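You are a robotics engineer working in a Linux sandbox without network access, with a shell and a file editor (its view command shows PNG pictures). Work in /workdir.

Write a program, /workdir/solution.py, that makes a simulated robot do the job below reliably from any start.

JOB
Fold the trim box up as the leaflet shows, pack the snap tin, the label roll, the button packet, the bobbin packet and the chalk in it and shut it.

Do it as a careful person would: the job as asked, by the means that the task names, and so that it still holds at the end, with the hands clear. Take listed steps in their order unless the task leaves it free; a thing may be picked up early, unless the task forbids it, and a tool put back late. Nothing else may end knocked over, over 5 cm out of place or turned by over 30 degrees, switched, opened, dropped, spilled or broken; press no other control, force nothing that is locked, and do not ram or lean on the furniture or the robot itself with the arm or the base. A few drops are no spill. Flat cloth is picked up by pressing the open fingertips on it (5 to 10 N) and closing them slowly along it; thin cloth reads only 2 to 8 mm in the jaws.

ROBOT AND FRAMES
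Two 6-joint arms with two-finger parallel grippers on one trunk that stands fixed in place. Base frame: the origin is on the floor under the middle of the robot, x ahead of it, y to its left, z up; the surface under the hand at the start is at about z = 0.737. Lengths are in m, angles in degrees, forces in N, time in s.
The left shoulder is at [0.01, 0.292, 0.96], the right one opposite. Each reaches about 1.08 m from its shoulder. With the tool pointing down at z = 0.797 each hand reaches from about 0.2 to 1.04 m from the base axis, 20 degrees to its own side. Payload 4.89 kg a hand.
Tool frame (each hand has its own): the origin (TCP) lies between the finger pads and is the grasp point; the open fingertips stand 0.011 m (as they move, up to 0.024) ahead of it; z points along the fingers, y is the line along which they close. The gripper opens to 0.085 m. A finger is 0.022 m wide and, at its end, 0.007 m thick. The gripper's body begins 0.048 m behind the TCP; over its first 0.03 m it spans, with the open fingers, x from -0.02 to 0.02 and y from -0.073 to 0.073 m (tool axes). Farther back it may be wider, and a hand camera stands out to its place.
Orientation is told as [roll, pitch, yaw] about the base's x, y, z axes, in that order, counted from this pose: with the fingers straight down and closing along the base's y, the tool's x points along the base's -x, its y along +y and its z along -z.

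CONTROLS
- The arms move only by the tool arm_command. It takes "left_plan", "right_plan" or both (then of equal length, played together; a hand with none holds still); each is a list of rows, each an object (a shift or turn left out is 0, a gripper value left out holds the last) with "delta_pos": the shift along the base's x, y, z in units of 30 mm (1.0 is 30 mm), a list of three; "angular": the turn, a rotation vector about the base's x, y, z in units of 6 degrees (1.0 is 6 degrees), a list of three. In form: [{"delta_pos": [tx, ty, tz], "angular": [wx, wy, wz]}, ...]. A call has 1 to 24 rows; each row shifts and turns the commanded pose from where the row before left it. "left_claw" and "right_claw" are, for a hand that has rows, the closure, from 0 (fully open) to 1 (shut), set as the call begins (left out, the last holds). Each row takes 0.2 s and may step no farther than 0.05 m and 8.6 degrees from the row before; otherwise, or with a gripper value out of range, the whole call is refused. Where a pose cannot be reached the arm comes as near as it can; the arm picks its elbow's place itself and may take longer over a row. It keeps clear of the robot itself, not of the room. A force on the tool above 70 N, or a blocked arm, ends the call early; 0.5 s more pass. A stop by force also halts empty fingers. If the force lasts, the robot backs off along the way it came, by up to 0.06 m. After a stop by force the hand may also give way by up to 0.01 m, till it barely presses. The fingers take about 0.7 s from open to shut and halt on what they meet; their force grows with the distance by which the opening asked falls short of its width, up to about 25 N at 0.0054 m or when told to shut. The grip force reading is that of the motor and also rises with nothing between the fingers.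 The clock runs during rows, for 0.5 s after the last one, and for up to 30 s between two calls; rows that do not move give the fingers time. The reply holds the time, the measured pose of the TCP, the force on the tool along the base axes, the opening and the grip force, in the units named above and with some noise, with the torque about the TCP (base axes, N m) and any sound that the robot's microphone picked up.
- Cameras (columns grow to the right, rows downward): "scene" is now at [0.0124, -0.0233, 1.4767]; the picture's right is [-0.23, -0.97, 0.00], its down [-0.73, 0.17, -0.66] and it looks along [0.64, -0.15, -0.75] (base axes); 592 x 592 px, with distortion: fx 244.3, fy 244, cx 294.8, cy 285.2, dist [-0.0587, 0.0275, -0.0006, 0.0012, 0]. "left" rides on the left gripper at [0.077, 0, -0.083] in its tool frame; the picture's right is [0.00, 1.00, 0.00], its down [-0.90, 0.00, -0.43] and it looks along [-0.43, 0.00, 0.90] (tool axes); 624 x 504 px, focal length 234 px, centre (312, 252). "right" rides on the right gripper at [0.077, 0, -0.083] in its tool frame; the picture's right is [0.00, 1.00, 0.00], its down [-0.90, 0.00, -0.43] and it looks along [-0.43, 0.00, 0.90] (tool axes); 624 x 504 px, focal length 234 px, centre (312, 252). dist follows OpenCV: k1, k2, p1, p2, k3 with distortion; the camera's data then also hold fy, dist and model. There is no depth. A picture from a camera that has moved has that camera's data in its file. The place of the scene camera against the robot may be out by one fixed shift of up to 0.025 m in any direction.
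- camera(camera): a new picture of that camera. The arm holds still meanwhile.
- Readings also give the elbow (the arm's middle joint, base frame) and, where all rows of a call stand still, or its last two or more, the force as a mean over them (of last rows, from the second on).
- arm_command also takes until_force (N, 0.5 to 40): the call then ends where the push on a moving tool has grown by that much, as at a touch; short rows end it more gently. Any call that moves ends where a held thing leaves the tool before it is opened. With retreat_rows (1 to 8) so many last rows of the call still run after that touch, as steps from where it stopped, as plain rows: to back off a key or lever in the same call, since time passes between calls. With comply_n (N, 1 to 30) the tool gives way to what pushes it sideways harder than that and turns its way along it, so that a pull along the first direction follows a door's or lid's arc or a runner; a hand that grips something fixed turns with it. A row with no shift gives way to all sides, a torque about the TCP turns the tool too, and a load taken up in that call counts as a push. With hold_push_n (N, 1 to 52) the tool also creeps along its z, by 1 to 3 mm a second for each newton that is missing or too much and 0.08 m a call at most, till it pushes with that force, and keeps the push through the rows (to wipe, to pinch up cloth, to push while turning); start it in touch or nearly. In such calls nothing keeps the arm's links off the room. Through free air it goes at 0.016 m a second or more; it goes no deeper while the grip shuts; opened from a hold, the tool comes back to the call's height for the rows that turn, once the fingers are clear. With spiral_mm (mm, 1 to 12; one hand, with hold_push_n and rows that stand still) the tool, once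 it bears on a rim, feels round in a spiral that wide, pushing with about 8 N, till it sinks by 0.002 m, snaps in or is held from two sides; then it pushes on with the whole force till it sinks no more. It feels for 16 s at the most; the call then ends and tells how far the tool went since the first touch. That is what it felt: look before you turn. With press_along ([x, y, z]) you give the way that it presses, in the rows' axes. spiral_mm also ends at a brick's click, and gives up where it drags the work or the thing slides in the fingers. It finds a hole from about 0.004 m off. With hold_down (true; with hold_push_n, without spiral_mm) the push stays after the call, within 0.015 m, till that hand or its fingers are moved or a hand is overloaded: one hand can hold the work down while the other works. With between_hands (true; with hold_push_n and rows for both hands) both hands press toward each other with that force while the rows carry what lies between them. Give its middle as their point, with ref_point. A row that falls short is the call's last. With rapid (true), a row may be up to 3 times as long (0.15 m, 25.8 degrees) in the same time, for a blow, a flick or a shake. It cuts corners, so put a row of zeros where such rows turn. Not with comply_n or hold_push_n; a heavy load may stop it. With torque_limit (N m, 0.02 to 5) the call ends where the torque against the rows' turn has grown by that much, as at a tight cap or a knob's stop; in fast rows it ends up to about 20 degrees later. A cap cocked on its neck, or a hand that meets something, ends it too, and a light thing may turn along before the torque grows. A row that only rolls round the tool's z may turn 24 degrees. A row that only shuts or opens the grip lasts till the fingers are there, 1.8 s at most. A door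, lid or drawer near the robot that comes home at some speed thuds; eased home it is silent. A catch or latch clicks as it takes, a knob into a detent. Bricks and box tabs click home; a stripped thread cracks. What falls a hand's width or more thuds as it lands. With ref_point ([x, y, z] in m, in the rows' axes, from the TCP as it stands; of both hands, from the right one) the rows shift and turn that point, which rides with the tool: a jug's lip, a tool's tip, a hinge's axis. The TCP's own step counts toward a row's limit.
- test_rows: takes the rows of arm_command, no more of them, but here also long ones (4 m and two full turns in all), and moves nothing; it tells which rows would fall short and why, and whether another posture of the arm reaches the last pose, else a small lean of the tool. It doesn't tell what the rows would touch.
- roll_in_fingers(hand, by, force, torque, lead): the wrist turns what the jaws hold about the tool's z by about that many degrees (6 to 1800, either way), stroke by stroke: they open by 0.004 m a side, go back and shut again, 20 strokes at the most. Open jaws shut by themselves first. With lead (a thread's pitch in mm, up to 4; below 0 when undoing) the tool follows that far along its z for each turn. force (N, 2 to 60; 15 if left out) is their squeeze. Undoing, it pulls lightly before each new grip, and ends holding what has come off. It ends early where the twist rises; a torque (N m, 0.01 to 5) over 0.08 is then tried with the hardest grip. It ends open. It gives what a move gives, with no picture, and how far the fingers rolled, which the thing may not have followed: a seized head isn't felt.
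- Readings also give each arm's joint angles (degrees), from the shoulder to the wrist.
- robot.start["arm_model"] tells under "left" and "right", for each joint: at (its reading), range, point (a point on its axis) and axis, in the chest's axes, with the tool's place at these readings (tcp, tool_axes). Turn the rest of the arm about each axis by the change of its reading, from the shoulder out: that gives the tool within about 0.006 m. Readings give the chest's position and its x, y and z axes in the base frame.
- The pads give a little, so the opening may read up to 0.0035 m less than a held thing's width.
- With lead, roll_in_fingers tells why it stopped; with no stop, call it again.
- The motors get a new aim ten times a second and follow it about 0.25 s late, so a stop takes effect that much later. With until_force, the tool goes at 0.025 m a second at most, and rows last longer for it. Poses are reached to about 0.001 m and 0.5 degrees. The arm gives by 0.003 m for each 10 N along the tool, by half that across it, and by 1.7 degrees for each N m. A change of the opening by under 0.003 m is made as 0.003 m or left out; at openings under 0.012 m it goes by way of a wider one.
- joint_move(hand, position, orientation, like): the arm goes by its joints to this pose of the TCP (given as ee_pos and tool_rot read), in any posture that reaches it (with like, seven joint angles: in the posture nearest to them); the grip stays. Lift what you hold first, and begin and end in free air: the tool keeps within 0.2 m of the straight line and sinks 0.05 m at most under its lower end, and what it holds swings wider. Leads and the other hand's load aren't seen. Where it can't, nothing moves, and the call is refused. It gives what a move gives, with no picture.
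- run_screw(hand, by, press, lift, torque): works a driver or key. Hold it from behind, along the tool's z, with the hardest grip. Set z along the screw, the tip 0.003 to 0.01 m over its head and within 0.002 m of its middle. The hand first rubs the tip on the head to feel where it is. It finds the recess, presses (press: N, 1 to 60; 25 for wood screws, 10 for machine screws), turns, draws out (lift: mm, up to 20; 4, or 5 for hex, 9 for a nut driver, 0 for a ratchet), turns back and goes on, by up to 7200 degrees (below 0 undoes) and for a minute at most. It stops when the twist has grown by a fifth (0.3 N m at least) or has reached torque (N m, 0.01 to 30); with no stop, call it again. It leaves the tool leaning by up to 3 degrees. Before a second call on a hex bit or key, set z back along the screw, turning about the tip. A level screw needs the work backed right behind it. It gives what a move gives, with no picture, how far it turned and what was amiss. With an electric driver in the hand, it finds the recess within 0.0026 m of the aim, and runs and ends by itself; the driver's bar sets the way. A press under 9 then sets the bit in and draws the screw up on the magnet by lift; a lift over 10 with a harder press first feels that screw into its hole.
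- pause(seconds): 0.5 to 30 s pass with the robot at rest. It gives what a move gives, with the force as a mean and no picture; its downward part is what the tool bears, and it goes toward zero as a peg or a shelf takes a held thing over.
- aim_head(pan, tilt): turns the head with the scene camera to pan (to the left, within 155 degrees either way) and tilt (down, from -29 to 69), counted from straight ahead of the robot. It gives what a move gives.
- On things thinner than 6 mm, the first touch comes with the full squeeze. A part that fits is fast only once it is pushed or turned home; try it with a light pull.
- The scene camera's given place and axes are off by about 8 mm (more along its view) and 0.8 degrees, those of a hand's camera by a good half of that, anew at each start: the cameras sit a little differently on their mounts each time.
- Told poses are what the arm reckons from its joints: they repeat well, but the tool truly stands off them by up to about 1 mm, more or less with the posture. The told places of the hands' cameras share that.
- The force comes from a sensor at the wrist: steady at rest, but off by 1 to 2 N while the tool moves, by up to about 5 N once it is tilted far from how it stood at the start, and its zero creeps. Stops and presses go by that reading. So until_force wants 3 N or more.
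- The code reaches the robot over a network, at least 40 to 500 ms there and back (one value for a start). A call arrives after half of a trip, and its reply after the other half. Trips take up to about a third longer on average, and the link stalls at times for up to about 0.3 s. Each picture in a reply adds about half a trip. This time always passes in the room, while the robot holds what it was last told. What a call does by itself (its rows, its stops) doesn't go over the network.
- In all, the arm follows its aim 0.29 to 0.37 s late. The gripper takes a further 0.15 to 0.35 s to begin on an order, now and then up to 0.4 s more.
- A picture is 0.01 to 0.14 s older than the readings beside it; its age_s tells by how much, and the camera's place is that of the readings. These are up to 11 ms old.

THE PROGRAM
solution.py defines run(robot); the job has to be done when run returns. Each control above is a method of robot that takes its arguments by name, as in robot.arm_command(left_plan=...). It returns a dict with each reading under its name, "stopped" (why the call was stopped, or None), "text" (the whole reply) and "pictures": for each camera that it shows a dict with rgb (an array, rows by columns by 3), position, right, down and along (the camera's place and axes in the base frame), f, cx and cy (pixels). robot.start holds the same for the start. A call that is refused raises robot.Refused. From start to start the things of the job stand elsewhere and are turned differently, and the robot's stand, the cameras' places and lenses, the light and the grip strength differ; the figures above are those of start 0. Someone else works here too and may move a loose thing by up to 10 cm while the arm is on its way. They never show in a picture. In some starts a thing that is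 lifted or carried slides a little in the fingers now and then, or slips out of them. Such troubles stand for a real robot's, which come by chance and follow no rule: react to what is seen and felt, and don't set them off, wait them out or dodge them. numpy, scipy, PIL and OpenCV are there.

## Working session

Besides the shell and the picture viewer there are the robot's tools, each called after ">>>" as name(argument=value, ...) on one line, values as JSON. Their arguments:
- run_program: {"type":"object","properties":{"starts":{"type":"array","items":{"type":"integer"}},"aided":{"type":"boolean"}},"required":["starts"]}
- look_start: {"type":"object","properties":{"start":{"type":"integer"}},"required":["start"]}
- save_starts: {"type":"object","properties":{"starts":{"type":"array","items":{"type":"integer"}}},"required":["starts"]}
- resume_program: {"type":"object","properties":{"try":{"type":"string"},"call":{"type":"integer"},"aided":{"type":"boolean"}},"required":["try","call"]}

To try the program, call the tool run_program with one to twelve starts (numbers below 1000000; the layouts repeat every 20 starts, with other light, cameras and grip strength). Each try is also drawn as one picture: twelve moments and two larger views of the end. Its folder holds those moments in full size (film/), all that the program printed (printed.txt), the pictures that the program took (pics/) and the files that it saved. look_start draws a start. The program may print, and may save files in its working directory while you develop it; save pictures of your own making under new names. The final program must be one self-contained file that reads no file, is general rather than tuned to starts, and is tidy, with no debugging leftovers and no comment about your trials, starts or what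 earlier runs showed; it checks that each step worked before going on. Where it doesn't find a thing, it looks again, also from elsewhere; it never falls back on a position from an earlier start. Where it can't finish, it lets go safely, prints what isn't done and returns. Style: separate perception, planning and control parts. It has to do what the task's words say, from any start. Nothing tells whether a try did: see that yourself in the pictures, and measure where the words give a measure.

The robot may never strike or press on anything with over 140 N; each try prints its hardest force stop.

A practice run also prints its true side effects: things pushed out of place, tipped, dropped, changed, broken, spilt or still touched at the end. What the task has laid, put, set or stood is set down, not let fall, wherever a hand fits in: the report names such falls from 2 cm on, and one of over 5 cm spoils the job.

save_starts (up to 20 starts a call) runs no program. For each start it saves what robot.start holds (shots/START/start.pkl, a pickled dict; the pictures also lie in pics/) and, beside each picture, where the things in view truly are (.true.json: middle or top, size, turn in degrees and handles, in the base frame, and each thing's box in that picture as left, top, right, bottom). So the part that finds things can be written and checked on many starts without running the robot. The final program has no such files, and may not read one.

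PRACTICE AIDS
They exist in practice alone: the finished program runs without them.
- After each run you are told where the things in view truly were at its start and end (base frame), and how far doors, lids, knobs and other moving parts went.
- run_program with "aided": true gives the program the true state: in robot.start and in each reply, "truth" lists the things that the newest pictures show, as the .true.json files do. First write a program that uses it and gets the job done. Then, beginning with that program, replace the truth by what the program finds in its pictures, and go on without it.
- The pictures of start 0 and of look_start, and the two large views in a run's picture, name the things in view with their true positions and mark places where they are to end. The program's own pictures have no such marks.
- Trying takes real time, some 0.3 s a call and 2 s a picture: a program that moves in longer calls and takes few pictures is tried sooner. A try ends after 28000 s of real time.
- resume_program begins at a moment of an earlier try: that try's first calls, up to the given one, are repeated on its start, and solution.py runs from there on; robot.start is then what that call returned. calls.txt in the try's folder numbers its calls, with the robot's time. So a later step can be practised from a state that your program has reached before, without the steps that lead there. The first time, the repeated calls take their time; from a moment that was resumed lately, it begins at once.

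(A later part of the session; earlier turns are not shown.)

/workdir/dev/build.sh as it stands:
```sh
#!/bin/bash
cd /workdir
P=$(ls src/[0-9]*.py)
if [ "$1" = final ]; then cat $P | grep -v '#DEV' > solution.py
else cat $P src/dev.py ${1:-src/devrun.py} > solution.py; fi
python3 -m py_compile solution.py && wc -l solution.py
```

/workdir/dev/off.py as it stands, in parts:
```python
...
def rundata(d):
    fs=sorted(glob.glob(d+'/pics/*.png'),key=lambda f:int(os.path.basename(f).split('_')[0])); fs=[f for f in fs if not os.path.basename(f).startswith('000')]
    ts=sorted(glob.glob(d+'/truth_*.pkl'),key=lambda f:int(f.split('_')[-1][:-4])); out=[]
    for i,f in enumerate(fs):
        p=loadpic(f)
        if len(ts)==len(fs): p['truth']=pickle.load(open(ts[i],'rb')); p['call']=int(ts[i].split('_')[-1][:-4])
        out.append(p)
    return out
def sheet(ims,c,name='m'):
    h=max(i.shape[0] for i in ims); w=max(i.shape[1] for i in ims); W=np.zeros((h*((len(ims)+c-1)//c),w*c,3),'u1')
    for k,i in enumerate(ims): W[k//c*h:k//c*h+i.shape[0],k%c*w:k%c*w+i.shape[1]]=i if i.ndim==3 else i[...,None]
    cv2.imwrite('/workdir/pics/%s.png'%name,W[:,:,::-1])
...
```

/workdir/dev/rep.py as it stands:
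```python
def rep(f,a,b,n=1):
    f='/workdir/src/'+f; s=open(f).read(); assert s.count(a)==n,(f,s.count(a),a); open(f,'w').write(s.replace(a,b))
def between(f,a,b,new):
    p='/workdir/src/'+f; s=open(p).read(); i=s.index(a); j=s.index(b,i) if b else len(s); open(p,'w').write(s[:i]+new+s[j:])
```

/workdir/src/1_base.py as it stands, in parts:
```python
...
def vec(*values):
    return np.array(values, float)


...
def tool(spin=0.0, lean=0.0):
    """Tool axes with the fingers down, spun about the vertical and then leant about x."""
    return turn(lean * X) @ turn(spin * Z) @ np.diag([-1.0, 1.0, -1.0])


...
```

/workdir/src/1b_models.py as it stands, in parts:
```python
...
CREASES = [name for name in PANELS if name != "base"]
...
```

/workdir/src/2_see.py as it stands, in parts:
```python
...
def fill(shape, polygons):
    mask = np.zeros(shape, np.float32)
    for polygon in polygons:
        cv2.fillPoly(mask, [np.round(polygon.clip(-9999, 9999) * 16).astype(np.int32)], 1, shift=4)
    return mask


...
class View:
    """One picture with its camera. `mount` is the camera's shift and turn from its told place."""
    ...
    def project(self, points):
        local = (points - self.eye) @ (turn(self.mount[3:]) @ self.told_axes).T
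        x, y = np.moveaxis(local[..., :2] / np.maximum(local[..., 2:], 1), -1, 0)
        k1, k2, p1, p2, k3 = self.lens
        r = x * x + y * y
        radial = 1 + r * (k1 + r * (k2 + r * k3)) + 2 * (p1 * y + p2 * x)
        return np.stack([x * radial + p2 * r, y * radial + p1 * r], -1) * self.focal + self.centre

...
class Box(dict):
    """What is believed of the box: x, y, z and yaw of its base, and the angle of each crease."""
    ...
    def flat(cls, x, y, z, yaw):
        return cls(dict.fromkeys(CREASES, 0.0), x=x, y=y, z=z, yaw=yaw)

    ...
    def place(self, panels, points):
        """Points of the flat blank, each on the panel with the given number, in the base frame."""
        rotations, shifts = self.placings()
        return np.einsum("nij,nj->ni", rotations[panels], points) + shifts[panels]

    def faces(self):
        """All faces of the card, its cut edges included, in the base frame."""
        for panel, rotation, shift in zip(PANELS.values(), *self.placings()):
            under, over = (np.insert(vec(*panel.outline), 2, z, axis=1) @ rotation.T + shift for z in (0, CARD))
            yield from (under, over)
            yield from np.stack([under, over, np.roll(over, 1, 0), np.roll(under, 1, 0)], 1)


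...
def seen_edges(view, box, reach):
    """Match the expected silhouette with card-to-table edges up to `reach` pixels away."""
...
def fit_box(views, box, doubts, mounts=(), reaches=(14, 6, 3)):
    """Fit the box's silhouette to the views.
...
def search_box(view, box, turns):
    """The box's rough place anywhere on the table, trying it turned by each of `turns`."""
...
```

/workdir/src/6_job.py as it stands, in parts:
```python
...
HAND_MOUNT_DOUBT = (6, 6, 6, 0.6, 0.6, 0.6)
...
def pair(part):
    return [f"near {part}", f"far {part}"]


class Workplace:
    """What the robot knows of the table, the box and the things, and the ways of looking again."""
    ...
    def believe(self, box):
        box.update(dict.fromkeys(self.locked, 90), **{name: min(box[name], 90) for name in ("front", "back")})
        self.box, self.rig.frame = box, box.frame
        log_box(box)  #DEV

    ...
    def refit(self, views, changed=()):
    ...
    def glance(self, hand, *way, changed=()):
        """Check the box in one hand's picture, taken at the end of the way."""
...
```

View /workdir/pics/m.png

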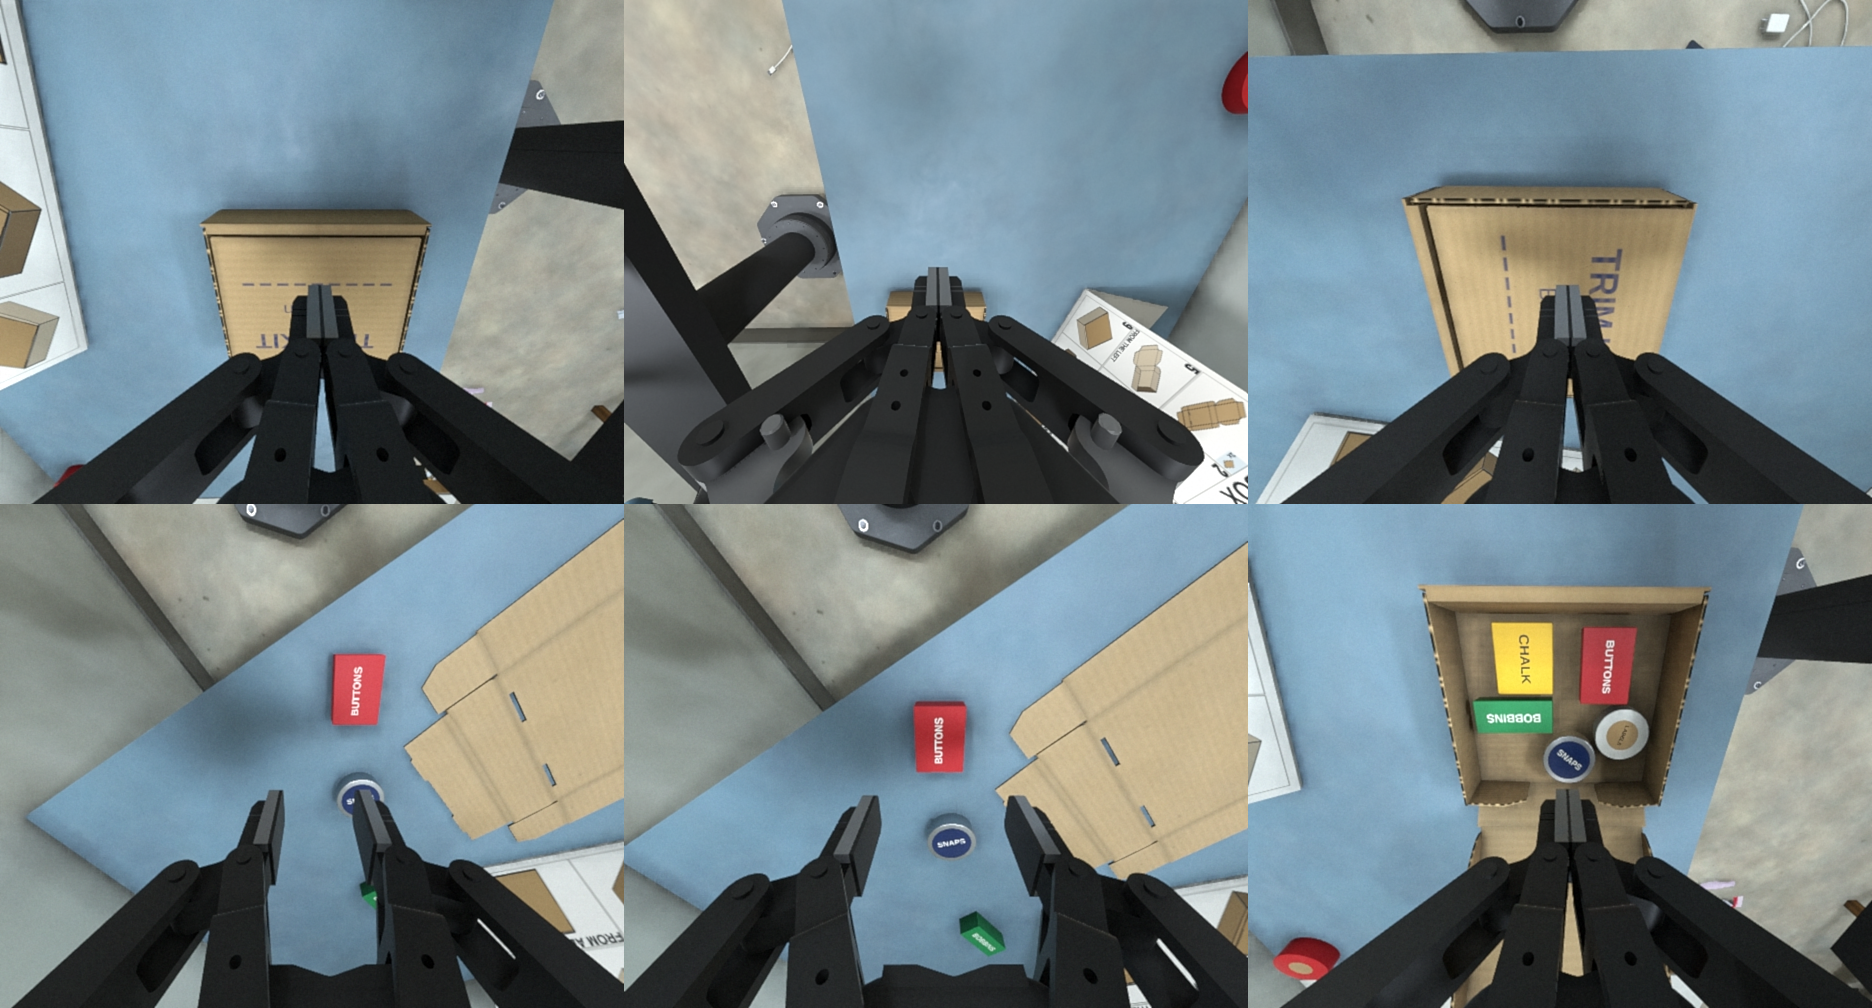

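```bash
cd /workdir && cat > dev/lidchk.py <<'E'
exec(open('/workdir/dev/off.py').read())
def calib(D,z):
    M={n:np.zeros(6) for n in('left','right','scene')}
    sc=View(D[0],M['scene']); b=search_box(sc,Box.flat(700,0,z,0),range(-180,180,5))
    V=[View(p,M[p['cam']]) for p in D[1:9]]
    loose={"x": 30, "y": 30, "yaw": 5}
    f=fit_box(V[:2],search_box(V[0],b,range(-30,31,3)),loose,reaches=(25,12,8))
    f=fit_box(V,f.box,loose,[(M[n],HAND_MOUNT_DOUBT) for n in('left','right')],(25,12,5,3))
    return M,f
LOCK=["front", "top", "inner", *pair("side"), *pair("front ear")]
def wp(box):
    w=Workplace.__new__(Workplace); w.locked=LOCK; w.box=box; w.rig=type('R',(),{})(); return w
def draw(v,b,reach=3):
    im=cv2.resize(v.rgb.astype('u1'),None,fx=3,fy=3,interpolation=cv2.INTER_CUBIC)
    for f in b.faces(): cv2.polylines(im,[((v.project(f)+.5)*3).astype(np.int32)],True,(255,0,255),1)
    for p in seen_edges(v,b,reach).pixels: cv2.circle(im,tuple(int(a) for a in (p+.5)*3),2,(255,255,0),-1)
    return im
if __name__=='__main__':
    D=rundata('runs/063_start205'); M,f=calib(D,742.5); print(M,f.matched)
    P={os.path.basename(p['path'])[:3]:View(p,M[p['cam']]) for p in D[-40:]}
    b=Box.flat(653,96,742.5,-1); b.update(dict.fromkeys(CREASES,90),back=88,lid=92,flap=87,**dict.fromkeys(pair('wing'),93))
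    w=wp(b); f=w.refit([P['529'],P['530']],['back','lid']); print({k:round(float(v),1) for k,v in f.box.items()})
    w.believe(f.box); a=draw(P['529'],w.box)
    w.box.update(back=88,lid=84); f=w.refit([P['533']],['lid']); print({k:round(float(v),1) for k,v in f.box.items()})
    sheet([a[450:1200,450:1400],draw(P['533'],f.box)[450:1200,400:1400]],2)
E
python3 dev/lidchk.py
```

```text
{'left': array([-1.7,  5.2, -8.5,  0.3, -0.1,  0. ]), 'right': array([-2.4,  1.1,  8.5, -0.5, -0.3,  0.2]), 'scene': array([0., 0., 0., 0., 0., 0.])} 1341
  fit 230 0.03
{'front': 90.0, 'top': 90.0, 'inner': 90.0, 'back': 90.2, 'lid': 92.0, 'flap': 87.0, 'near side': 90.0, 'near front ear': 90.0, 'near back ear': 89.8, 'near wing': 93.0, 'far side': 90.0, 'far front ear': 90.0, 'far back ear': 89.7, 'far wing': 93.0, 'x': 652.4, 'y': 96.4, 'z': 742.5, 'yaw': -1.1}
  box 652 96 -1.1   front=90/? top=90/? inner=90/? back=90/? lid=92/? flap=87/? ns=90/? nfe=90/? nbe=90/? nw=93/? fs=90/? ffe=90/? fbe=90/? fw=93/?
  fit 195 0.01
{'front': 90.0, 'top': 90.0, 'inner': 90.0, 'back': 87.7, 'lid': 38.5, 'flap': 87.5, 'near side': 90.0, 'near front ear': 90.0, 'near back ear': 89.8, 'near wing': 93.0, 'far side': 90.0, 'far front ear': 90.0, 'far back ear': 89.7, 'far wing': 93.0, 'x': 653.3, 'y': 95.0, 'z': 742.5, 'yaw': -1.2}
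```

View /workdir/pics/m.png

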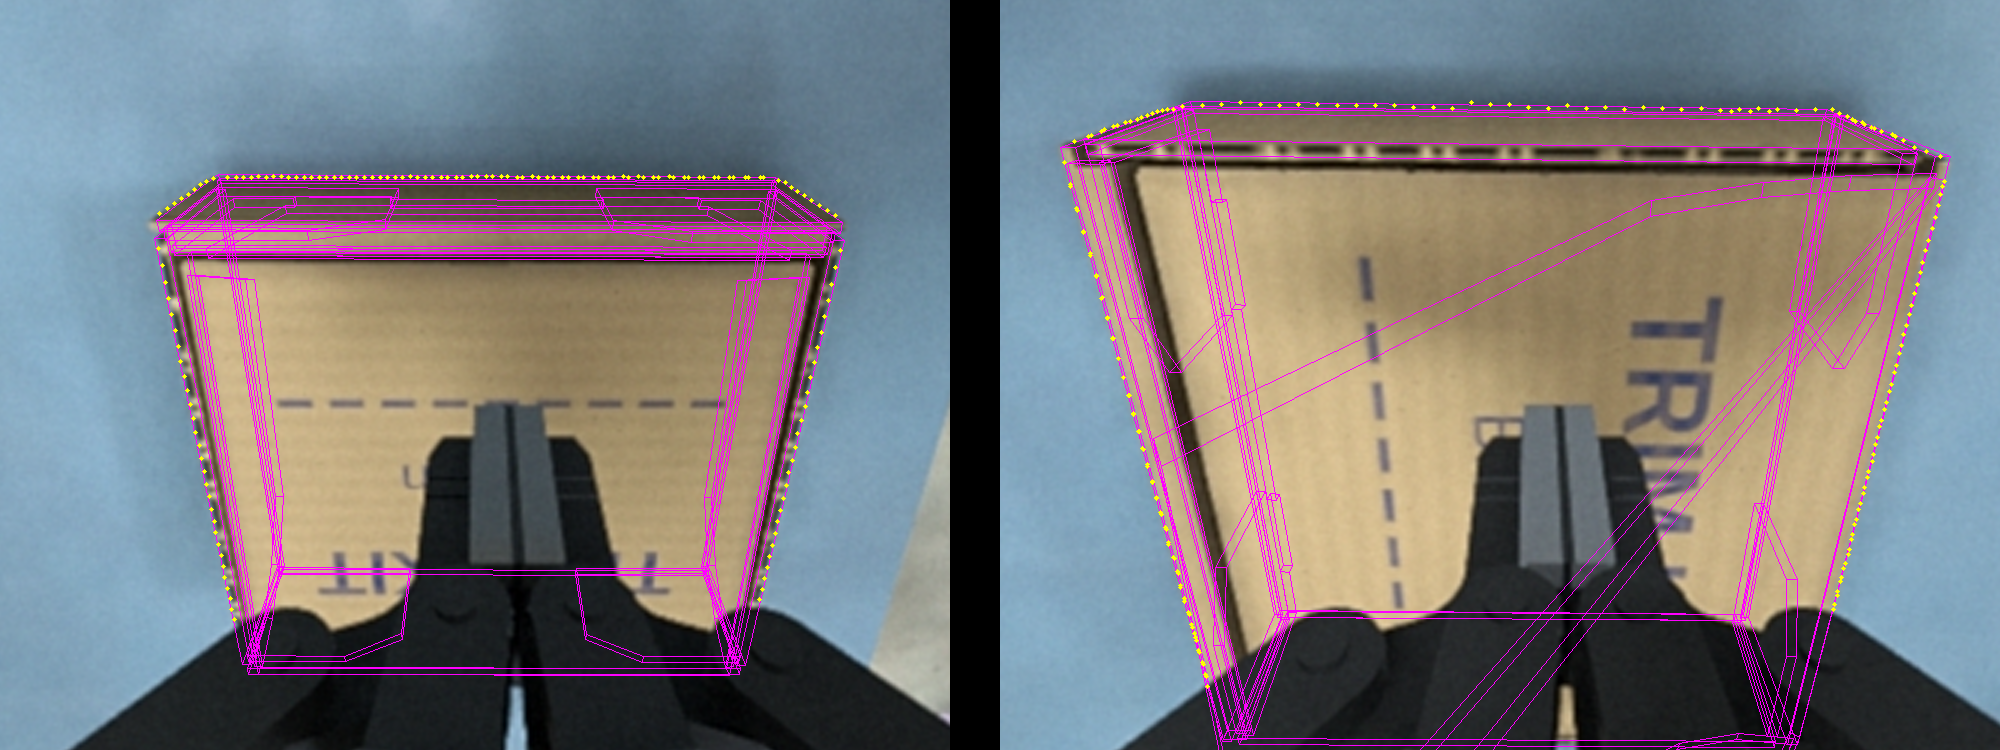

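```bash
cd /workdir && python3 - <<'E'
exec(open('/workdir/dev/rep.py').read())
between('2c_see.py','def search_angles','    best = max([box, *[Box(box, **dict','''def coverage(views, box):
    """How many more pixels of card than of table the box's silhouette covers."""
    faces = list(box.faces())
    return sum((fill(view.rgb.shape[:2], map(view.project, faces)) * (view.masks["card"] - view.masks["table"])).sum()
               for view in views)


def search_angles(views, box, names):
    """The box with these creases set so that it covers the most card and the least table."""
    def agreement(tried):
        return coverage(views, tried) - sum(abs(tried[name] - box[name]) for name in names)

''')
between('6_job.py','        if place.box.gape < 12:\n','    def tuck_in','''        if place.box.gape > 12:
            return False
        # Seen from over the box, a lid that stands ajar shows beyond the front wall.
        views = [place.glance(front, (vec(-50, 40, 90), tool()))]
        return coverage(views, Box(place.box, back=88, lid=92)) > coverage(views, Box(place.box, back=88, lid=84))

''')
E
cat > dev/lidchk2.py <<'E'
__name__='x'
exec(open('/workdir/dev/lidchk.py').read())
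def log(*a): pass
for s,z,x,y,yaw in((200,735.5,654,-99,-1),(201,739.5,747,-2,0),(202,735.5,601,-100,-1),(203,749.5,694,48,1),(204,734.3,705,24,1),(205,742.5,653,96,-1),(206,748.7,668,75,-5),(207,740.3,656,103,188),(208,746.7,642,-50,0),(209,747.7,747,-2,0)):
    D=rundata('runs/063_start%d'%s); M,f=calib(D,z)
    if s==205: D=[p for p in D if int(os.path.basename(p['path'])[:3])<=533]
    P=[View(p,M[p['cam']]) for p in D[-3:]]
    b=Box.flat(x,y,z,yaw); b.update(dict.fromkeys(CREASES,90),back=88,lid=92,flap=87,**dict.fromkeys(pair('wing'),93))
    w=wp(b); w.believe(w.refit(P[:2],['back','lid']).box); g=w.box.gape
    c0=coverage(P[:2],w.box); alt=sorted([(round(coverage(P[:2],Box(w.box,**{n:a}))-c0-abs(a-w.box[n])),n,a) for n in('back','lid') for a in range(0,71,10)]+[(round(coverage(P[:2],Box(w.box,back=a,lid=a))-c0),'both',a) for a in(0,25,50)])[-2:]
    w.believe(w.refit(P[2:]).box); c=coverage(P[2:],Box(w.box,back=88,lid=92))
    print(s,f.matched,'%.1f'%g,alt,[round(coverage(P[2:],Box(w.box,back=88,lid=l))-c) for l in(88,86,84,82,80)])
E
python3 dev/lidchk2.py
```

```text
200 1353 0.9 [(-1795, 'back', 40), (-1745, 'back', 50)] [-10, -26, -172, -758, -1413]
201 1341 -0.6 [(-2339, 'back', 70), (-2105, 'back', 40)] [-21, -51, -441, -1075, -1783]
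202 1405 0.3 [(-2289, 'back', 70), (-2032, 'back', 40)] [-21, -50, -475, -1145, -1891]
203 1324 -1.9 [(-2293, 'back', 70), (-1579, 'back', 40)] [-25, -59, -525, -1276, -1959]
204 1444 -0.4 [(-2286, 'back', 70), (-2116, 'back', 40)] [-28, -61, -503, -1127, -1818]
205 1341 -2.0 [(-2596, 'lid', 20), (-2167, 'back', 40)] [-16, -42, -649, -1545, -2376]
206 1419 1.0 [(-2917, 'back', 70), (-2612, 'back', 40)] [-23, -47, -580, -1374, -2255]
207 1445 -2.0 [(-2736, 'back', 70), (-2338, 'back', 40)] [-28, -50, -960, -1839, -2776]
208 1369 0.0 [(-2157, 'back', 70), (-2012, 'back', 40)] [-37, -69, -547, -1307, -1940]
209 1345 -2.0 [(-2669, 'back', 40), (-2372, 'back', 70)] [-20, -50, -279, -953, -1659]
```

```bash
cd /workdir && dev/build.sh final && cp solution.py keep/final_b.py
awk 'length>120{print FILENAME": "FNR": "length}' solution.py
```

```text
1855 solution.py
```

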